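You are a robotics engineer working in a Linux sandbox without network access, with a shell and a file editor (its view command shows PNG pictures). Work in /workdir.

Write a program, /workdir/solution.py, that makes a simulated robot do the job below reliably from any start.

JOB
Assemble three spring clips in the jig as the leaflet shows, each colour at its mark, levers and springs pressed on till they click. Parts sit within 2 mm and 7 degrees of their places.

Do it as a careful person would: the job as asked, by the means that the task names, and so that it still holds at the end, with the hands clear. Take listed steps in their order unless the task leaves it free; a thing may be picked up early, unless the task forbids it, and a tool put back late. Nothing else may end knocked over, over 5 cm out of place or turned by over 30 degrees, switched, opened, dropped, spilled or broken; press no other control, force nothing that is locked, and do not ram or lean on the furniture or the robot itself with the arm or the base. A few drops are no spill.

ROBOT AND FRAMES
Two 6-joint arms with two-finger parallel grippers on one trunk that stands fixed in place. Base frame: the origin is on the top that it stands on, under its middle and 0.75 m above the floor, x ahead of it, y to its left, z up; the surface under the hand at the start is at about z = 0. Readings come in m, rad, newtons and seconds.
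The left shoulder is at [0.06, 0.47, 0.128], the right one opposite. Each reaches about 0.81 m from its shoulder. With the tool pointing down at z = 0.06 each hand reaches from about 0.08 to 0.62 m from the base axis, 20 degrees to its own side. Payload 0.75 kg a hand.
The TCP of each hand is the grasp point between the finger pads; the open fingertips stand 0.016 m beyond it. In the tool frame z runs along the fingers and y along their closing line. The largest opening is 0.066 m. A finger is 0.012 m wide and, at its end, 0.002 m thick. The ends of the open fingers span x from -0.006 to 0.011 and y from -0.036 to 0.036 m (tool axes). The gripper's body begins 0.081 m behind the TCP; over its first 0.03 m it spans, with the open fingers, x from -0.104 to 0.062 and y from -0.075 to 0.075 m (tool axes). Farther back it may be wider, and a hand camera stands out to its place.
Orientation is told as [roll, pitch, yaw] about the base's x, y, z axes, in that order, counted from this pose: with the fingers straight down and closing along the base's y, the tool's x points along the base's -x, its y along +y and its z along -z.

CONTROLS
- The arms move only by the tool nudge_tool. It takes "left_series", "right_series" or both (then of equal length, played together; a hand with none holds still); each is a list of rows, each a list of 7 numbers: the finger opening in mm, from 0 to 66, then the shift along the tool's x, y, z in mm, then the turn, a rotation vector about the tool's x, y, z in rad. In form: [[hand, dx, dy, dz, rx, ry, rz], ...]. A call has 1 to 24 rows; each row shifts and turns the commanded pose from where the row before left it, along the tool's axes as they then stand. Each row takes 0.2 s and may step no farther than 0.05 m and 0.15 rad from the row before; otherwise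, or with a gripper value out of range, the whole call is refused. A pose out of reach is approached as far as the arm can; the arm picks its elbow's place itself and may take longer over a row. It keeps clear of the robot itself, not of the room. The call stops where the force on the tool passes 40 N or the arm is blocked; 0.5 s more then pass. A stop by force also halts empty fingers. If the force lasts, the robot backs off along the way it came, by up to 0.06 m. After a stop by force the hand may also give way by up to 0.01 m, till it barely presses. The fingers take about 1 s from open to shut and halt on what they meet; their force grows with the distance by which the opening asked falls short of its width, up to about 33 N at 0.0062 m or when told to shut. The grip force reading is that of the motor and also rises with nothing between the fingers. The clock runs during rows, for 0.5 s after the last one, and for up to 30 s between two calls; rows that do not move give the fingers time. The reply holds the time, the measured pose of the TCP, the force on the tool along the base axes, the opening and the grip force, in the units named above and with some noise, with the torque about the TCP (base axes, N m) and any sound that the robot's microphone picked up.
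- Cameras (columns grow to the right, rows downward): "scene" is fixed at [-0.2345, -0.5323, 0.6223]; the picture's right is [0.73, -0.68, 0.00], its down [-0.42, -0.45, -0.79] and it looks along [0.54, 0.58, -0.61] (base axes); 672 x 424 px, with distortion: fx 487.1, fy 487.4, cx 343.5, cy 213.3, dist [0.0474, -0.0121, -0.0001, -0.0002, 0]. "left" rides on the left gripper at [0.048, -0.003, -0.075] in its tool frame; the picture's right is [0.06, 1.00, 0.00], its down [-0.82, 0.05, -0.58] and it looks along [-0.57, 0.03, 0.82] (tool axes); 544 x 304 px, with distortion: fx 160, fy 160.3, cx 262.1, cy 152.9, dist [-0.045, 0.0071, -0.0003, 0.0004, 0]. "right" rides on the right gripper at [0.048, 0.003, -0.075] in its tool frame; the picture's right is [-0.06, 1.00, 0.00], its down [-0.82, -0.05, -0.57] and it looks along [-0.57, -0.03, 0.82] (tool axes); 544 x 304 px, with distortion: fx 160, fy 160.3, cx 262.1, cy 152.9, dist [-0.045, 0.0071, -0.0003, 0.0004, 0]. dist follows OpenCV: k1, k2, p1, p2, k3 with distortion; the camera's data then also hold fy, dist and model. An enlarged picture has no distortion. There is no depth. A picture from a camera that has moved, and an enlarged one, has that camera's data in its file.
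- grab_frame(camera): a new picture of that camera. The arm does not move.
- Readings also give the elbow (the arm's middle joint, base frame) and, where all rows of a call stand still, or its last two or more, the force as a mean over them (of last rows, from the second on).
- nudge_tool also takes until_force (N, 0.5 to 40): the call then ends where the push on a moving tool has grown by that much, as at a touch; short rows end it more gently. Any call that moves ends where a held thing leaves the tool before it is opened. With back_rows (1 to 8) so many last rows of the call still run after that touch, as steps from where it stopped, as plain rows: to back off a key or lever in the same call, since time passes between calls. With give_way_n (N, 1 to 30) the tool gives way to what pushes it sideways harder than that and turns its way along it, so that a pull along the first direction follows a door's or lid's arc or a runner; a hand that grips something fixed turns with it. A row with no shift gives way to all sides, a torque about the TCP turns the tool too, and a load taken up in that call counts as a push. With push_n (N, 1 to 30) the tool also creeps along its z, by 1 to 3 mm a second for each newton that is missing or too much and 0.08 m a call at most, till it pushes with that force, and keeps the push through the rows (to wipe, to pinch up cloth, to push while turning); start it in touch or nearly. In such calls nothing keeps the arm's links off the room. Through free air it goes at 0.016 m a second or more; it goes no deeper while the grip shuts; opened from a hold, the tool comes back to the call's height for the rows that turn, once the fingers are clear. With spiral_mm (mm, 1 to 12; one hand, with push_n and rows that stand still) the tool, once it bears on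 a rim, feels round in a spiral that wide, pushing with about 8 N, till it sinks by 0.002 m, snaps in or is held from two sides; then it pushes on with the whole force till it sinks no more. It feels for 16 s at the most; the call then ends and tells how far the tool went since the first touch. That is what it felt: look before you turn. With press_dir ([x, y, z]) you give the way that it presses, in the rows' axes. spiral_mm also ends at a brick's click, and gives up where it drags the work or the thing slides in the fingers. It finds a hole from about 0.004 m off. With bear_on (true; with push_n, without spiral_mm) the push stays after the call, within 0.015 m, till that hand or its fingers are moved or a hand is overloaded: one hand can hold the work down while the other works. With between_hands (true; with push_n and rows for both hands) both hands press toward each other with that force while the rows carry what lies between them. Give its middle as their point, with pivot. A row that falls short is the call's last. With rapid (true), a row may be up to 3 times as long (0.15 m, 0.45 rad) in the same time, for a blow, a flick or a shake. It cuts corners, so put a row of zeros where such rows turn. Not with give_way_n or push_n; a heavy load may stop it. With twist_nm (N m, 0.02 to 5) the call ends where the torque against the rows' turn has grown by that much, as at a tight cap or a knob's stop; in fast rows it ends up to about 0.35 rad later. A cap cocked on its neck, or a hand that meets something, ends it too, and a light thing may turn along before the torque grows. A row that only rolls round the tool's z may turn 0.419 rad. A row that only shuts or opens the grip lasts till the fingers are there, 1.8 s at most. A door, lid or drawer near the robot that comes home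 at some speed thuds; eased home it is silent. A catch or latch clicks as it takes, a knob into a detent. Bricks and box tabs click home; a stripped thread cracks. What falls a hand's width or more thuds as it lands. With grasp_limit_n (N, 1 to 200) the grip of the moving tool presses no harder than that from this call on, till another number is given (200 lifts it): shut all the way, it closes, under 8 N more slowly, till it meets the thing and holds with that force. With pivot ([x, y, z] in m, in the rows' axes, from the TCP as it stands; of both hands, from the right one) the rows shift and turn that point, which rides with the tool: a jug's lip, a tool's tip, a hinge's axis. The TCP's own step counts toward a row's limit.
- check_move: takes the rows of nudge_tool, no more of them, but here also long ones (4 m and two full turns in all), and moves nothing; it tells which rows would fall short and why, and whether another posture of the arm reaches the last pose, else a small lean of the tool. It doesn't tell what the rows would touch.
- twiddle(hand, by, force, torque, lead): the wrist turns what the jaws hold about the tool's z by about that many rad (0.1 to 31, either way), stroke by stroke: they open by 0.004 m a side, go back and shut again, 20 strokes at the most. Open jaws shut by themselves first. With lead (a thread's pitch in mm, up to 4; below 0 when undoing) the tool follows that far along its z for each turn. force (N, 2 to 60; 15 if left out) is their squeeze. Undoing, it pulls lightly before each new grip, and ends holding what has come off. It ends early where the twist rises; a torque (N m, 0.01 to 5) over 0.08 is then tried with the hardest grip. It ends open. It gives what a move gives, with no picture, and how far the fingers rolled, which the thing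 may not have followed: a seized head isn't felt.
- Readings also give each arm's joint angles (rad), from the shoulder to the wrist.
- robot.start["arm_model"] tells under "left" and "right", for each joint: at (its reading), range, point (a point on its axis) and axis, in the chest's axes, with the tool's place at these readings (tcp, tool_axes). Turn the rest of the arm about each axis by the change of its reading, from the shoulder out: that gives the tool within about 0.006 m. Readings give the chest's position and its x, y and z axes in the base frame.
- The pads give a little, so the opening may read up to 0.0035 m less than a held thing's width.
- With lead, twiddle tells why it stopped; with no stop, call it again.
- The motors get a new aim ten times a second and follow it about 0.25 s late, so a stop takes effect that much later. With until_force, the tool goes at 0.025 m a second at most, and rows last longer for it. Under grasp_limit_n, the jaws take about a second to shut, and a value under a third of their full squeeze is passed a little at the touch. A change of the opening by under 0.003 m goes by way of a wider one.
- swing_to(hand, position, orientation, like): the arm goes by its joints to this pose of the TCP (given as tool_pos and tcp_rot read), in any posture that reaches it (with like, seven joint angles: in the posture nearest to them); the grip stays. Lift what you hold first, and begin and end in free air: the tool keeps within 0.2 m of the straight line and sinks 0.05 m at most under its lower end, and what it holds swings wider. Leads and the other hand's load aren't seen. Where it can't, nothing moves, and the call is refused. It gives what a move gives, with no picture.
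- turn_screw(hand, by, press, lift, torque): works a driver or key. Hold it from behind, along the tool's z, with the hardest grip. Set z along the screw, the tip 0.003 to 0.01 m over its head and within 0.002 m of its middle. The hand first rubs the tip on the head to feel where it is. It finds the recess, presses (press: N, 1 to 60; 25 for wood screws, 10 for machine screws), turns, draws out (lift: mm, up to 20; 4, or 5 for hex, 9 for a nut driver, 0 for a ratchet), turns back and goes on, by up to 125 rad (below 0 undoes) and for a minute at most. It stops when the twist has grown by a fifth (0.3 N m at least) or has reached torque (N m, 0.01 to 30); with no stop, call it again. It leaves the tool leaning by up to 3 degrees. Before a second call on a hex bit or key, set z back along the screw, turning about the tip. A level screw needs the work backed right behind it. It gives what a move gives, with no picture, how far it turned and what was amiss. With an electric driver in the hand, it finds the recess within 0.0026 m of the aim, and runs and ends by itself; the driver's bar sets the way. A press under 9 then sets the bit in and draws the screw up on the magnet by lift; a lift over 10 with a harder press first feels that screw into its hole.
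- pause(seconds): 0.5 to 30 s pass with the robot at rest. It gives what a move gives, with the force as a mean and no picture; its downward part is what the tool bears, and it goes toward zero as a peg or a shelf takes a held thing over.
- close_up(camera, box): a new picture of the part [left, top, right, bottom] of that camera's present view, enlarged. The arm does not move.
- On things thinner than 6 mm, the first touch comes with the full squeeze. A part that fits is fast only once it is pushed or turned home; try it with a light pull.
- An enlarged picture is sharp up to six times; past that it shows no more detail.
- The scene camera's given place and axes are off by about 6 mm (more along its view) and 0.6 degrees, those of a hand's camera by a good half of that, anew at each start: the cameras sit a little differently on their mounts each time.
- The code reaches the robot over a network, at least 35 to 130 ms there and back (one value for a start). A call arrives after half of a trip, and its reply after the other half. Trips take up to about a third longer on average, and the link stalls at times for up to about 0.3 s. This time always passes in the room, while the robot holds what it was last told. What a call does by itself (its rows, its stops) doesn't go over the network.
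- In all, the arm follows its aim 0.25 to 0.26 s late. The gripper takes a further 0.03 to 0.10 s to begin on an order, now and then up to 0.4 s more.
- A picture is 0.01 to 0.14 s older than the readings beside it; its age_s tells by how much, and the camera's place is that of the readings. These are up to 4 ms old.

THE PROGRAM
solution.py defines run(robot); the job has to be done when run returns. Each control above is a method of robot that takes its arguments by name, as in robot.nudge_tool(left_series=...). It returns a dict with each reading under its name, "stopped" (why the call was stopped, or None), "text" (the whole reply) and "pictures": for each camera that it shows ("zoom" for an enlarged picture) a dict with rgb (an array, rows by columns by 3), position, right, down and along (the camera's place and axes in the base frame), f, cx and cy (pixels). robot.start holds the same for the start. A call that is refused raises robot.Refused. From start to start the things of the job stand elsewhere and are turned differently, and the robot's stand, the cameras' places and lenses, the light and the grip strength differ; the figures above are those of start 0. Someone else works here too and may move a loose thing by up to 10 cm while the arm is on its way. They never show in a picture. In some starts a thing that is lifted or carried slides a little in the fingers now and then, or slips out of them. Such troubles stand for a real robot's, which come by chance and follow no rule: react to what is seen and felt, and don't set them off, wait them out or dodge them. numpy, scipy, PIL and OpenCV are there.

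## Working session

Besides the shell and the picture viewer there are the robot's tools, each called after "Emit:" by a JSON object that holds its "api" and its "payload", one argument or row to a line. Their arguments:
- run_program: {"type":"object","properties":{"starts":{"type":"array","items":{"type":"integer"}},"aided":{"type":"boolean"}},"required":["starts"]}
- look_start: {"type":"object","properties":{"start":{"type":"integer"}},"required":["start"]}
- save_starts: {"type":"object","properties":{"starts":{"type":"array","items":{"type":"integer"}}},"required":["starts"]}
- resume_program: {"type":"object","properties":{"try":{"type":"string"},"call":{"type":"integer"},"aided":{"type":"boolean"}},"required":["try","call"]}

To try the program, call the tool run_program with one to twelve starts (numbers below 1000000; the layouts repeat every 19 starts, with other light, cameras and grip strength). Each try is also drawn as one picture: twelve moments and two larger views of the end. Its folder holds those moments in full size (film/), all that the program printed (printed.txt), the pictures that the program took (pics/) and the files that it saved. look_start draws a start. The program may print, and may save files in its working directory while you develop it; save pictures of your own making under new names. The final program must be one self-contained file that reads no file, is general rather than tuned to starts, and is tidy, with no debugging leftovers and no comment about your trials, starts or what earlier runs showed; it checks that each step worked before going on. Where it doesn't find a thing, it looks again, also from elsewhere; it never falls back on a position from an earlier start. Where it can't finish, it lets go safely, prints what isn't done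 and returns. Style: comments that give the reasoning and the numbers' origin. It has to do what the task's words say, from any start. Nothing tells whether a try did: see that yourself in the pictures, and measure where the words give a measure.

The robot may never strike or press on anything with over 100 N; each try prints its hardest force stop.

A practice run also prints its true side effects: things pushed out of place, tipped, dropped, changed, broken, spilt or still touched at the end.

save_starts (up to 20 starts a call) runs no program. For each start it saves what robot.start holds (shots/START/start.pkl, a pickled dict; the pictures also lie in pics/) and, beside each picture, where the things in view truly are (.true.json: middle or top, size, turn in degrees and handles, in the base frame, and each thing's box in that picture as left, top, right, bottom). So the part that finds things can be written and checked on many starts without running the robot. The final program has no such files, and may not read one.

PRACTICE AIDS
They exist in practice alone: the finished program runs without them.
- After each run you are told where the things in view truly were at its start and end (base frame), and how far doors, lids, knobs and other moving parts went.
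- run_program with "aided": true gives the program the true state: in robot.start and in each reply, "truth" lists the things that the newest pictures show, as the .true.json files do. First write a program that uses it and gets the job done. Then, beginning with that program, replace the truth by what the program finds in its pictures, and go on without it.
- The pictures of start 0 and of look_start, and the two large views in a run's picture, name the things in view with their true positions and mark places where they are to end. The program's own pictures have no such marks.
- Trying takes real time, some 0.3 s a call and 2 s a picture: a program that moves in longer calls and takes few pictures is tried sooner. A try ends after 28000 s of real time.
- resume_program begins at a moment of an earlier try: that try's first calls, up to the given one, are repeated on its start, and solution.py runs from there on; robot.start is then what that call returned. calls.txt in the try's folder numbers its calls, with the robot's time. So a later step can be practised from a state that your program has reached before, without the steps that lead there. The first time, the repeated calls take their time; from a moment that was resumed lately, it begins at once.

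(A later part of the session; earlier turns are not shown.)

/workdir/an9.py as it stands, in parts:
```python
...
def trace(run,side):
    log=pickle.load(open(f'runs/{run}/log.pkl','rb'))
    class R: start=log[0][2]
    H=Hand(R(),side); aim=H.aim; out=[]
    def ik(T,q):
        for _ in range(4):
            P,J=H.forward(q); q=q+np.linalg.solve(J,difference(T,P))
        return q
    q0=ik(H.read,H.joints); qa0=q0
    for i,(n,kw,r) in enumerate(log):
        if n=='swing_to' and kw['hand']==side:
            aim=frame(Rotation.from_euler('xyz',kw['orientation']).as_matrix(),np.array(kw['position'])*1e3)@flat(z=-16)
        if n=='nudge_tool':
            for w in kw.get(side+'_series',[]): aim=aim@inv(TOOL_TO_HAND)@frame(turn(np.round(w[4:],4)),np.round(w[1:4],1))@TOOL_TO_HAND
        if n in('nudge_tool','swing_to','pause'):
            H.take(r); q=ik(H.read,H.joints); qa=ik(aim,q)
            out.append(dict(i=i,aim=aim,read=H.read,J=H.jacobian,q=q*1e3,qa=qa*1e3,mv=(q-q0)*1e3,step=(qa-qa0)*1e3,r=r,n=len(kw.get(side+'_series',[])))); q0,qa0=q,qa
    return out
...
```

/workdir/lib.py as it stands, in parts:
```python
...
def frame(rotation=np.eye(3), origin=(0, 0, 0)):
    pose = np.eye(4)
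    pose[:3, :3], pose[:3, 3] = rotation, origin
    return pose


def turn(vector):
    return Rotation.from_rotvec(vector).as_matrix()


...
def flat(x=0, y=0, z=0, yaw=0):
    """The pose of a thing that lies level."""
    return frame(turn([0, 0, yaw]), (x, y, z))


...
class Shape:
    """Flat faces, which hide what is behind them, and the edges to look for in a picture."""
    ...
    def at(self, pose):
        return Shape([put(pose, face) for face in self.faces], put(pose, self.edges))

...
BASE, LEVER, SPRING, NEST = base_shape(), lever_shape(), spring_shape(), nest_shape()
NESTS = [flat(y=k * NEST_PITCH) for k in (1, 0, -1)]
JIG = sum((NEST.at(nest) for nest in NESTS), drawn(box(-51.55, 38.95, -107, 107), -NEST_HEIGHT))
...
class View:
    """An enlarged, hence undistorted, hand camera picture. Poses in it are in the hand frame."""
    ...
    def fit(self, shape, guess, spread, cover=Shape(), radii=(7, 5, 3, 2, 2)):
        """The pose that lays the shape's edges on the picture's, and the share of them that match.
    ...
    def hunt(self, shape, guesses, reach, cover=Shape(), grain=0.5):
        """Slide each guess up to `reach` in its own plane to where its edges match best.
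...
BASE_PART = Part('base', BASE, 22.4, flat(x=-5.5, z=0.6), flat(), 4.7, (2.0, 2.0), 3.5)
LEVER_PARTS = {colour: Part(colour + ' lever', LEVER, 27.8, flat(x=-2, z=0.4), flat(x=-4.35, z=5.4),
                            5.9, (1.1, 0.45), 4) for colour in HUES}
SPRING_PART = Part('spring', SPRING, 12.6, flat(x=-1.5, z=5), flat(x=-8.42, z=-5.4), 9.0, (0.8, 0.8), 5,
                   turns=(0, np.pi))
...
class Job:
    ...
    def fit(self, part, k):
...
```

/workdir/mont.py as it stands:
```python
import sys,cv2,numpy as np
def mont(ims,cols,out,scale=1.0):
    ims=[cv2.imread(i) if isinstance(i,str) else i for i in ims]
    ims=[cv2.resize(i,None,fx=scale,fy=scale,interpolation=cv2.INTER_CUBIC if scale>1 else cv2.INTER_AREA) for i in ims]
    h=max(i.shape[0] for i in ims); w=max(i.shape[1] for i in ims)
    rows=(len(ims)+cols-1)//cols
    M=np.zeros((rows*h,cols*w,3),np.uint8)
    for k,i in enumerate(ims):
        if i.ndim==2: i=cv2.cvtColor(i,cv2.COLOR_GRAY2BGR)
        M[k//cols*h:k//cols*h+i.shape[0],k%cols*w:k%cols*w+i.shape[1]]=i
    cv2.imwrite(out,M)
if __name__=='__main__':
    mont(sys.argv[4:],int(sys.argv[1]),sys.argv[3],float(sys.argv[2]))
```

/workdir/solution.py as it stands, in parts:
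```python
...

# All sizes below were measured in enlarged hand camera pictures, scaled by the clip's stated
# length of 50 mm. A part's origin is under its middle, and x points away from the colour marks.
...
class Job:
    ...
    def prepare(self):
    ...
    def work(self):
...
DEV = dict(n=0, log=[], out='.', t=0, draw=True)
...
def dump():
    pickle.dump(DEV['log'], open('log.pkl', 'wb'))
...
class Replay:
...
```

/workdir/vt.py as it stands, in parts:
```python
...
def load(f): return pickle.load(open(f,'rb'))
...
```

```bash
cd /workdir && cp -r src src_v1; grep -v "fit \|  jig\|settle" runs/022_start5/say.txt | cut -c1-170; for s in 18 1 13; do echo == $s; grep -v "^  " runs/022_start$s/say.txt | tail -n 8 | cut -c1-150; done
```

```text
[5 5s] cal 0.88
[8 9s] cal 0.92
[21 26s] ('red', 'yellow', 'blue') (235.59 -4.86 20.93 | 0.0 0.0 2.7) (242.74 -4.39 20.29 | 0.0 0.0 -2.8)
[21 26s] checkpoint
[24 31s] located base left (297.83 222.90 16.81 | 0.0 0.0 151.7)
[44 62s] held (5.78 -0.00 -0.45 | 0.0 -0.3 0.0) 21.80
[47 73s] part in seat (2.51 0.76 24.04 | -0.5 -0.1 -0.1)
[51 76s] part in seat (-1.06 -0.20 8.56 | 0.2 0.1 -0.1)
[57 86s] part in seat (-0.38 0.40 2.37 | 0.3 0.0 0.0)
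[59 89s] clicked False
[63 92s] base in seat (-0.10 -0.47 -0.43 | -0.4 -0.3 0.1) in nest (-0.10 -0.47 -0.43 | -0.4 -0.3 0.1)
[63 92s] checkpoint
[65 95s] located base left (279.58 175.95 16.05 | 0.0 0.0 -27.4)
[73 103s] held (6.62 0.00 -0.68 | 0.0 0.1 0.0) 21.80
[75 106s] part in seat (9.72 -0.46 20.03 | 0.1 -0.2 0.3)
[79 113s] part in seat (0.98 -0.97 8.64 | -0.4 -0.7 0.3)
[94 146s] part in seat (-0.26 0.32 0.63 | 0.7 -0.9 0.3)
[96 149s] clicked False
[100 152s] base in seat (-0.12 -0.34 -0.80 | 0.1 -0.4 0.2) in nest (-0.12 -0.34 -0.80 | 0.1 -0.4 0.2)
[100 152s] checkpoint
[108 163s] located base left (321.58 265.59 17.64 | 0.0 0.0 -23.9)
[118 176s] held (6.02 0.00 -0.15 | 0.0 0.5 0.0) 21.80
[120 180s] part in seat (-3.41 1.14 16.84 | -0.0 0.1 -0.6)
[123 184s] part in seat (-0.06 -0.75 8.26 | -0.5 -0.0 0.2)
[127 189s] part in seat (0.46 -0.51 2.70 | -0.1 -0.0 0.2)
[129 192s] clicked False
[133 195s] base in seat (0.09 -0.45 -0.25 | -0.1 -0.5 0.1) in nest (0.09 -0.45 -0.25 | -0.1 -0.5 0.1)
[133 195s] checkpoint
[136 202s] located red lever right (160.96 -197.80 14.62 | 0.0 0.0 -25.7)
[149 216s] held (1.48 -0.00 -0.71 | 0.0 -0.2 0.0) 27.20
[151 219s] part in seat (9.51 -2.39 21.99 | -1.2 -0.2 0.4)
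[165 239s] part in seat (0.47 0.73 10.92 | 0.1 -0.4 0.0)
[173 251s] part in seat (0.16 0.06 2.11 | -0.4 0.6 0.1)
[176 255s] TEXT ['heard: snap']
[176 255s] clicked True
[180 258s] red lever in seat (0.36 0.80 -0.46 | -0.3 -0.3 0.0) in nest (-4.09 0.33 4.94 | -0.3 -0.3 0.1)
[180 258s] checkpoint
[182 262s] located blue lever right (167.67 -149.93 13.88 | 0.0 0.0 159.8)
[200 292s] held (2.30 -0.00 -0.04 | 0.0 -0.1 0.0) 26.80
[203 300s] part in seat (-5.98 -0.67 20.80 | 0.4 0.1 1.6)
[208 306s] part in seat (-0.07 -0.02 8.90 | 0.2 -0.1 -0.1)
[223 334s] part in seat (-0.71 -0.84 3.44 | -0.1 0.7 -0.6)
[226 338s] TEXT ['heard: snap']
[226 338s] clicked True
[230 341s] blue lever in seat (-0.16 0.29 -0.67 | 0.4 -0.5 -0.2) in nest (-4.64 -0.07 4.73 | 0.4 -0.5 0.0)
[230 341s] checkpoint
[232 345s] located yellow lever right (133.27 -238.57 14.98 | 0.0 0.0 -19.2)
[246 361s] held (0.98 -0.00 -0.40 | 0.0 -0.2 0.0) 27.40
[248 365s] part in seat (3.45 -2.26 18.20 | -0.2 -0.1 0.2)
[253 373s] part in seat (0.26 -0.13 9.68 | 0.1 0.1 -0.4)
[260 385s] part in seat (0.36 -0.23 2.23 | -0.7 0.2 -0.3)
[262 388s] TEXT ['heard: snap']
[262 388s] clicked True
[266 391s] yellow lever in seat (0.18 -0.01 -0.03 | 0.1 0.0 -0.2) in nest (-4.07 -0.47 5.37 | 0.1 0.0 -0.1)
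[266 391s] checkpoint
[269 399s] located spring left (343.23 37.96 8.37 | 0.0 0.0 14.4)
[303 461s] held (1.51 -0.00 -5.26 | 0.0 -0.3 0.0) 11.90
[306 470s] part in seat (-1.38 -1.76 25.73 | 0.1 -0.3 0.7)
[308 471s] part in seat (-1.02 -0.37 13.92 | -0.5 0.3 -0.0)
[334 526s] part in seat (-0.30 -1.43 11.25 | 0.5 -0.2 0.0)
[339 533s] part in seat (-0.36 0.31 6.14 | 0.8 0.3 0.2)
[339 533s] clicked False
[343 537s] spring in seat (-0.08 0.24 1.64 | 0.1 -0.5 0.1) in nest (-12.59 0.55 1.64 | 0.1 -0.5 0.2)
[353 549s] TEXT ['heard: snap']
[354 550s] clicked True
[356 552s] spring in seat (-0.23 -0.25 0.95 | -1.4 -0.2 -0.4) in nest (-12.74 0.07 0.95 | -1.4 -0.2 -0.3)
[356 552s] checkpoint
[359 559s] located spring right (298.53 -181.47 9.54 | 0.0 0.0 92.5)
[367 568s] held (1.11 0.00 -4.93 | 0.0 0.1 0.0) 11.90
[369 572s] part in seat (-1.63 -0.08 25.20 | 0.2 0.6 0.2)
[371 574s] part in seat (1.08 0.18 11.57 | 0.0 0.3 -0.2)
[375 579s] part in seat (-0.69 -0.57 4.90 | -0.8 0.7 -0.2)
[375 579s] clicked False
[379 584s] spring in seat (-0.01 0.06 1.37 | 1.0 -0.2 2.8) in nest (-13.06 -0.01 1.37 | 1.0 -0.2 2.8)
[385 594s] TEXT ['heard: snap']
[386 595s] clicked True
[388 597s] spring in seat (-0.14 0.10 0.73 | 0.8 -0.3 2.3) in nest (-13.19 0.03 0.73 | 0.8 -0.3 2.4)
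[388 597s] checkpoint
[390 600s] located spring right (351.88 -151.04 1.06 | 0.0 0.0 111.6)
[401 616s] held (1.26 -0.00 -4.87 | 0.0 0.2 0.0) 11.90
[404 624s] part in seat (6.04 0.93 26.29 | -1.6 -5.6 -0.8)
[406 626s] part in seat (2.17 0.29 11.53 | 0.7 0.5 -0.2)
[412 636s] part in seat (0.40 -0.15 5.64 | -0.3 1.3 -0.3)
[412 636s] clicked False
[416 640s] spring in seat (-0.18 -0.16 2.80 | -0.5 -4.2 -1.0) in nest (-12.67 -0.62 2.80 | -0.5 -4.2 -1.1)
[433 671s] TEXT ['heard: snap']
[434 672s] clicked True
[436 674s] spring in seat (-0.63 -0.13 2.33 | -0.9 -1.3 -1.2) in nest (-13.12 -0.59 2.33 | -0.9 -1.3 -1.3)
[436 674s] checkpoint
== 18
[295 469s] yellow lever in seat (0.61 0.47 -0.09 | -0.1 -0.0 -0.4) in nest (-3.80 0.43 5.31 | -0.1 -0.0 -0.0)
[295 469s] checkpoint
[298 476s]   fit spring 0.88 (-16.06 -7.37 -94.04 | 0.4 0.2 72.8)
[298 476s] located spring left (196.02 320.85 1.26 | 0.0 0.0 72.9)
[300 480s]   fit spring 0.11 (10.56 13.65 -37.06 | -0.2 0.2 -4.5)
Traceback (most recent call last):
<run_path>.Trouble: the spring is no longer where it was
[300 480s] FAILED the spring is no longer where it was
== 1
[182 265s]   settle True 4 calls 9s [ 1.6 -0.  -0.7] -> [-0.19 -0.37  0.34 -0.83  6.41 -1.1 ] habit [ 0. -0.]
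[183 265s]   fit lever 0.92 (0.87 0.29 -0.51 | -0.1 -0.4 -0.0)
[185 268s] held (0.87 0.00 -0.51 | 0.0 -0.3 0.0) 27.40
[188 278s]   fit lever 0.90 (1.10 -0.02 -1.28 | -0.5 -2.0 -0.2)
[188 278s]   jig 0.44 (286.18 -46.19 23.70 | -0.6 -0.9 -3.9)
Traceback (most recent call last):
<run_path>.Trouble: the nest does not show as it should
[188 278s] FAILED the nest does not show as it should
== 13
[87 113s]   settle True 1 calls 1s [ 0.3 -0.1 -7.4] -> [-0.75  0.19  0.16 -2.43  0.83  3.88] habit [-0. -2.]
[88 113s]   fit base 0.89 (5.14 0.19 -0.16 | -0.3 0.2 0.1)
[90 116s] held (5.14 0.00 -0.16 | 0.0 0.1 0.0) 21.80
[92 119s]   fit base 0.93 (4.42 0.04 -0.16 | -0.1 0.3 0.2)
[92 119s]   jig 0.33 (299.46 46.89 22.99 | 2.9 2.9 -4.2)
Traceback (most recent call last):
<run_path>.Trouble: the nest does not show as it should
[92 119s] FAILED the nest does not show as it should
```

```bash
cd /workdir && python3 mont.py 2 0.7 v/m.png runs/022_start18/o298.jpg runs/022_start18/o300.jpg runs/022_start1/o188.jpg runs/022_start13/o092.jpg runs/022_start5/o404.jpg runs/022_start5/o436.jpg; grep -h "  jig" runs/022_start*/say.txt | awk '{printf "%s ", $4}'
```

```text
0.80 0.71 0.67 0.83 0.76 0.68 0.70 0.78 0.76 0.77 0.76 0.80 0.74 0.70 0.66 0.73 0.44 view, 0.85 0.74 0.76 0.81 0.87 0.78 0.66 0.85 0.33 view, 0.84 0.77 0.73 0.87 0.81 0.77 0.71 0.86 0.76 0.76 0.81 0.80 0.80 0.79 0.69 0.77 0.72 0.77 0.75 0.74 0.70 0.75 0.69 0.76 0.82 0.72 0.66 0.72 0.80 0.78 0.74 0.76 0.88 0.75 0.77 0.85 0.87 0.78 0.73 0.85 0.77 0.76 0.79 0.81 0.81 0.75 0.70 0.73 0.85 0.67 0.70 0.72 0.81 0.73 0.74 0.81 0.85 0.70 0.72 0.67 0.75 0.52 0.81 0.67 0.70 0.69 0.61 0.75 0.80 0.67 0.62 0.55 
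```

View /workdir/v/m.png

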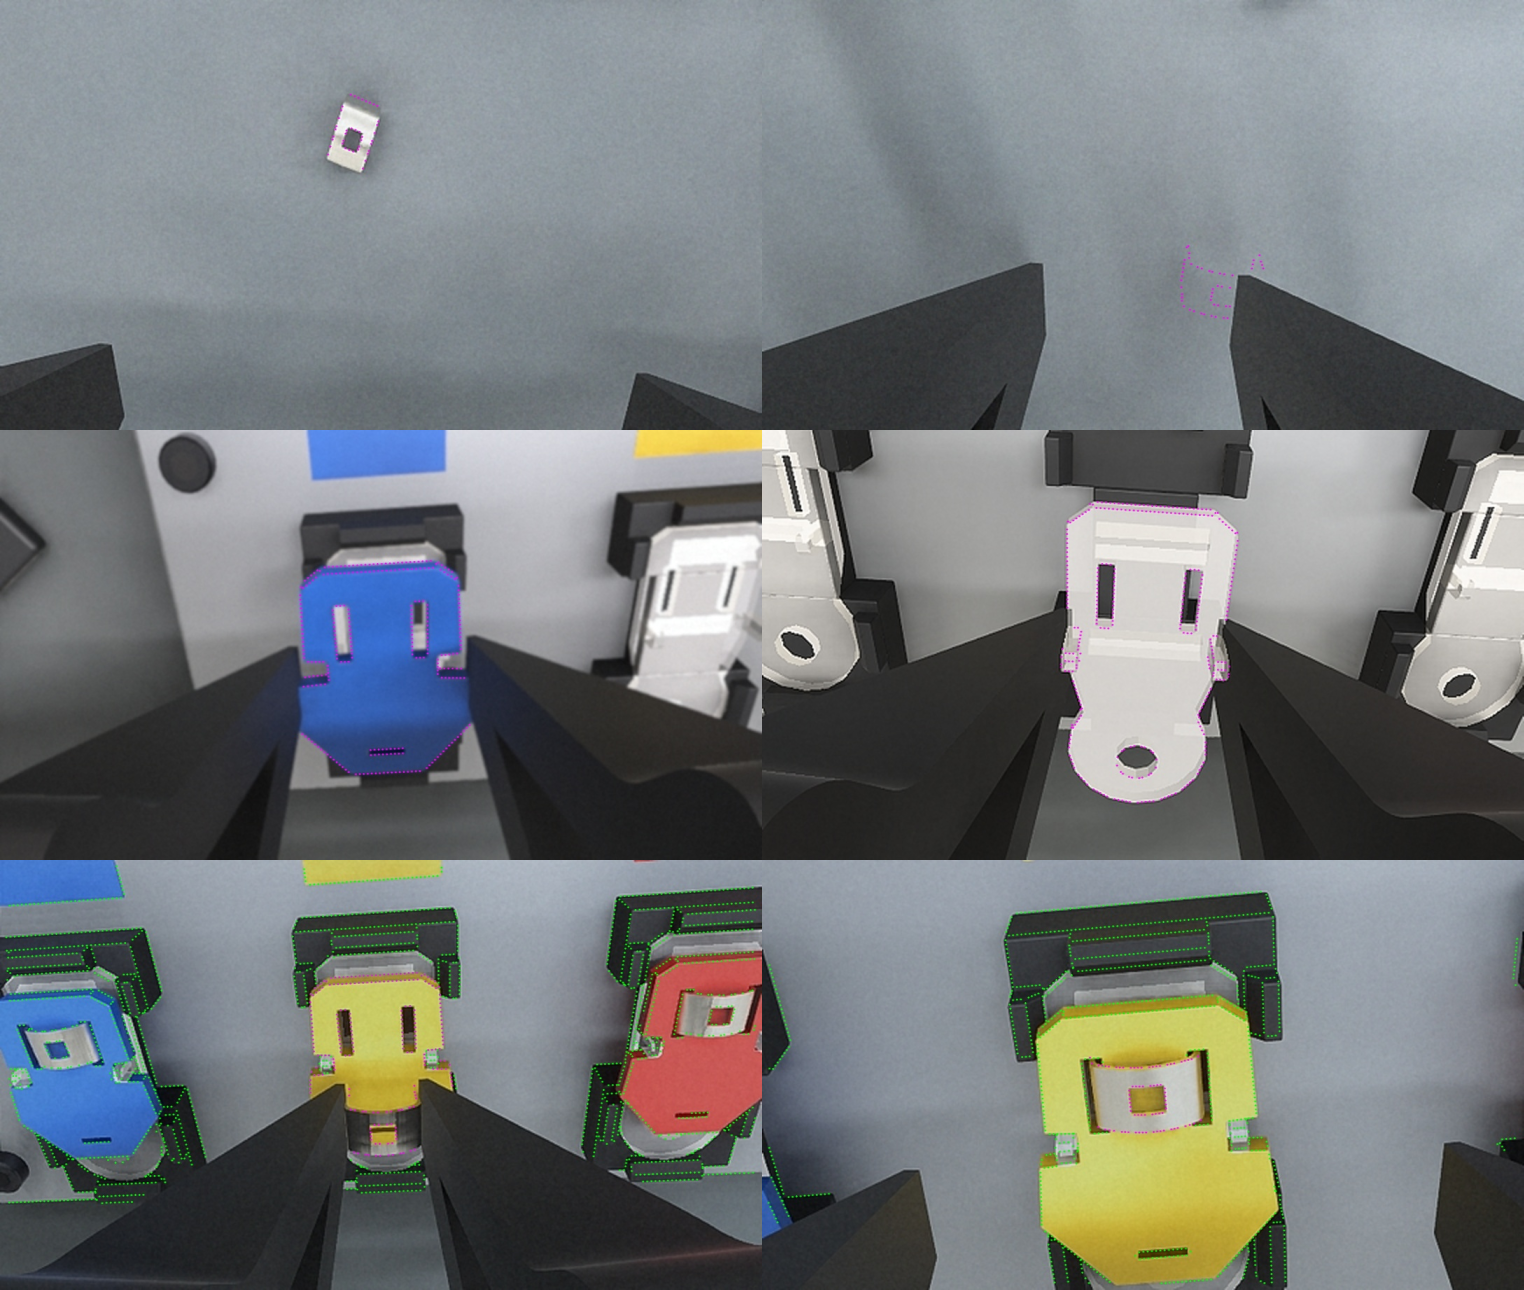

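```bash
cd /workdir && grep "  jig" runs/022_start13/say.txt runs/022_start1/say.txt | cut -c1-120 | awk 'NR%2==1'; grep "red'" runs/022_start1*/say.txt; cat > t_rec.py <<'EOF'
# replay a run with its own solution.py and store every see_jig case
import sys,runpy,pickle,os,time
run=sys.argv[1]
g=runpy.run_path(f'runs/{run}/solution.py'); G=g['say'].__globals__ if 0 else g
import types
src=open(f'runs/{run}/solution.py').read(); m=types.ModuleType('m'); sys.modules['m']=m; exec(compile(src,'s','exec'),m.__dict__)
m.DEV['file']=open(os.devnull,'w'); m.checkpoint=lambda *a,**k:None
R=m.Replay(f'runs/{run}/log.pkl'); R.log=[e for e in R.log if e[0]!='note']
cases=[]; sj=m.Job.see_jig
def see_jig(self,hand,view,k,cover,reach):
    c=dict(p=R.log[R.i][2]['pictures']['zoom'],mount=hand.mount,guess=m.inv(hand.pose)@self.jig[hand],k=k,cover=cover.faces,reach=reach,fitted=[[(p.name,T) for p,T in n] for n in self.fitted],i=R.i,run=run); cases.append(c)
    c['res']=sj(self,hand,view,k,cover,reach); return c['res']
m.Job.see_jig=see_jig
t=time.time()
try: J=m.Job(R); J.prepare(); J.work()
except Exception as e: print(run,repr(e))
print(len(cases),'cases',time.time()-t); pickle.dump(cases,open(f'runs/{run}/cases.pkl','wb'))
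EOF
export OMP_NUM_THREADS=1; (python3 t_rec.py 022_start1; python3 t_rec.py 022_start18) & (python3 t_rec.py 022_start13; python3 t_rec.py 022_start5); wait
```

```text
runs/022_start13/say.txt:[45 67s]   jig 0.85 (279.45 48.53 18.65 | 0.5 -0.2 -5.1)
runs/022_start13/say.txt:[51 74s]   jig 0.76 (278.73 49.36 18.93 | 0.1 0.0 -4.9)
runs/022_start13/say.txt:[70 96s]   jig 0.87 (289.66 47.52 18.39 | -0.1 0.0 -5.3)
runs/022_start13/say.txt:[74 99s]   jig 0.66 (289.83 48.35 18.38 | -0.1 0.3 -5.3)
runs/022_start13/say.txt:[92 119s]   jig 0.33 (299.46 46.89 22.99 | 2.9 2.9 -4.2)
runs/022_start1/say.txt:[39 52s]   jig 0.80 (282.93 -56.61 20.70 | 0.1 0.2 1.5)
runs/022_start1/say.txt:[47 64s]   jig 0.67 (282.97 -57.18 20.74 | -0.0 0.1 1.4)
runs/022_start1/say.txt:[84 108s]   jig 0.76 (283.22 -46.18 23.85 | 0.0 -0.2 -4.4)
runs/022_start1/say.txt:[95 126s]   jig 0.70 (283.58 -45.80 23.84 | 0.1 0.0 -4.3)
runs/022_start1/say.txt:[118 161s]   jig 0.76 (281.45 -56.84 20.75 | 0.2 -0.3 1.4)
runs/022_start1/say.txt:[132 189s]   jig 0.76 (281.34 -56.82 20.56 | 0.1 -0.0 1.3)
runs/022_start1/say.txt:[155 222s]   jig 0.74 (274.05 -45.12 24.84 | -0.1 -0.1 -4.1)
runs/022_start1/say.txt:[163 234s]   jig 0.66 (274.20 -45.75 24.70 | -0.0 -0.2 -4.2)
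runs/022_start1/say.txt:[188 278s]   jig 0.44 (286.18 -46.19 23.70 | -0.6 -0.9 -3.9)
runs/022_start1/say.txt:[21 26s] ('red', 'yellow', 'blue') (281.88 -56.22 24.43 | 0.0 0.0 1.6) (276.55 -52.96 24.18 | 0.0 0.0 -4.3)
runs/022_start13/say.txt:[21 25s] ('red', 'yellow', 'blue') (274.55 37.71 18.75 | 0.0 0.0 -5.2) (263.05 58.89 23.12 | 0.0 0.0 6.6)
runs/022_start18/say.txt:[21 26s] ('red', 'yellow', 'blue') (242.18 0.60 19.75 | 0.0 0.0 -0.1) (242.20 4.73 21.08 | 0.0 0.0 -0.9)
022_start13 Trouble('the nest does not show as it should')
9 cases 10.403753280639648
022_start1 Trouble('the nest does not show as it should')
17 cases 18.50352716445923
022_start18 Trouble('the spring is no longer where it was')
32 cases 32.59237837791443
40 cases 44.497339487075806
```

```bash
cd /workdir && cat > t_hunt.py <<'EOF'
from lib import *
import glob,time
P={p.name:p for p in(BASE_PART,SPRING_PART,*LEVER_PARTS.values())}
cs=[c for f in sorted(glob.glob('runs/022*/cases.pkl')) for c in pickle.load(open(f,'rb')) if c['reach']>8]
def A(v,asm,nest,k,guess,cover,reach):
    gs=[guess@NESTS[k]@flat(z=z) for z in(0,-reach/3,reach/3)]
    st=[guess]+[n@inv(NESTS[k]) for n in v.hunt(nest,gs,reach,cover)[:2]]
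    return max((v.fit(asm,s,(4,4,4,.03,.03,.05),cover) for s in st),key=lambda f:f[1])
def B(v,asm,nest,k,guess,cover,reach):
    gs=[guess@NESTS[k]@flat(z=z,yaw=a)@inv(NESTS[k]) for z in(0,-reach/4,reach/4) for a in(0,-.04,.04)]
    st=[guess]+v.hunt(asm,gs,reach,cover,grain=.7)[:3]
    return max((v.fit(asm,s,(4,4,4,.03,.03,.05),cover,radii=(9,7,5,4,3,2,2)) for s in st),key=lambda f:f[1])
rng=np.random.default_rng(0); F=eval(sys.argv[1]); bad=0;n=0;t=time.time()
for c in cs:
    v=View(c['p'],c['mount']); cover=Shape(c['cover']); k=c['k']
    asm=sum((P[p].shape.at(T) for nn in c['fitted'] for p,T in nn),JIG); nest=sum((P[p].shape.at(inv(NESTS[k])@T) for p,T in c['fitted'][k]),NEST)
    ref=c.get('res',c['guess']); qs=[]
    for i in range(4):
        g=c['guess'] if i==0 or 'res' not in c else ref@NESTS[k]@frame(turn(rng.normal(size=3)*(.02,.02,.02)),rng.uniform(-1,1,3)*(13,13,5))@inv(NESTS[k])
        T,q=F(v,asm,nest,k,g,cover,18); qs.append(q)
    if min(qs)<.6: print(c['run'],c['i'],np.round(qs,2))
    bad+=sum(q<.6 for q in qs); n+=4
print(sys.argv[1],bad,'of',n,(time.time()-t)/n)
EOF
export OMP_NUM_THREADS=1; python3 t_hunt.py A > v/a.txt & python3 t_hunt.py B > v/b.txt; wait; cat v/a.txt v/b.txt
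```

```text
022_start1 39 [0.8  0.54 0.28 0.8 ]
022_start1 118 [0.76 0.77 0.26 0.76]
022_start1 155 [0.74 0.28 0.5  0.74]
022_start1 188 [0.44 0.44 0.44 0.44]
022_start13 45 [0.85 0.58 0.85 0.82]
022_start13 70 [0.87 0.87 0.55 0.87]
022_start13 92 [0.33 0.33 0.33 0.33]
022_start18 35 [0.84 0.84 0.28 0.84]
022_start18 67 [0.81 0.32 0.28 0.82]
022_start18 126 [0.76 0.25 0.27 0.75]
022_start18 152 [0.8  0.5  0.8  0.45]
022_start5 47 [0.88 0.34 0.88 0.88]
022_start5 75 [0.87 0.3  0.34 0.86]
022_start5 120 [0.77 0.38 0.77 0.59]
022_start5 151 [0.81 0.61 0.81 0.45]
022_start5 203 [0.85 0.85 0.37 0.85]
A 29 of 92 0.5197736050771631
022_start1 39 [0.81 0.55 0.81 0.79]
B 1 of 92 1.0435705988303474
```

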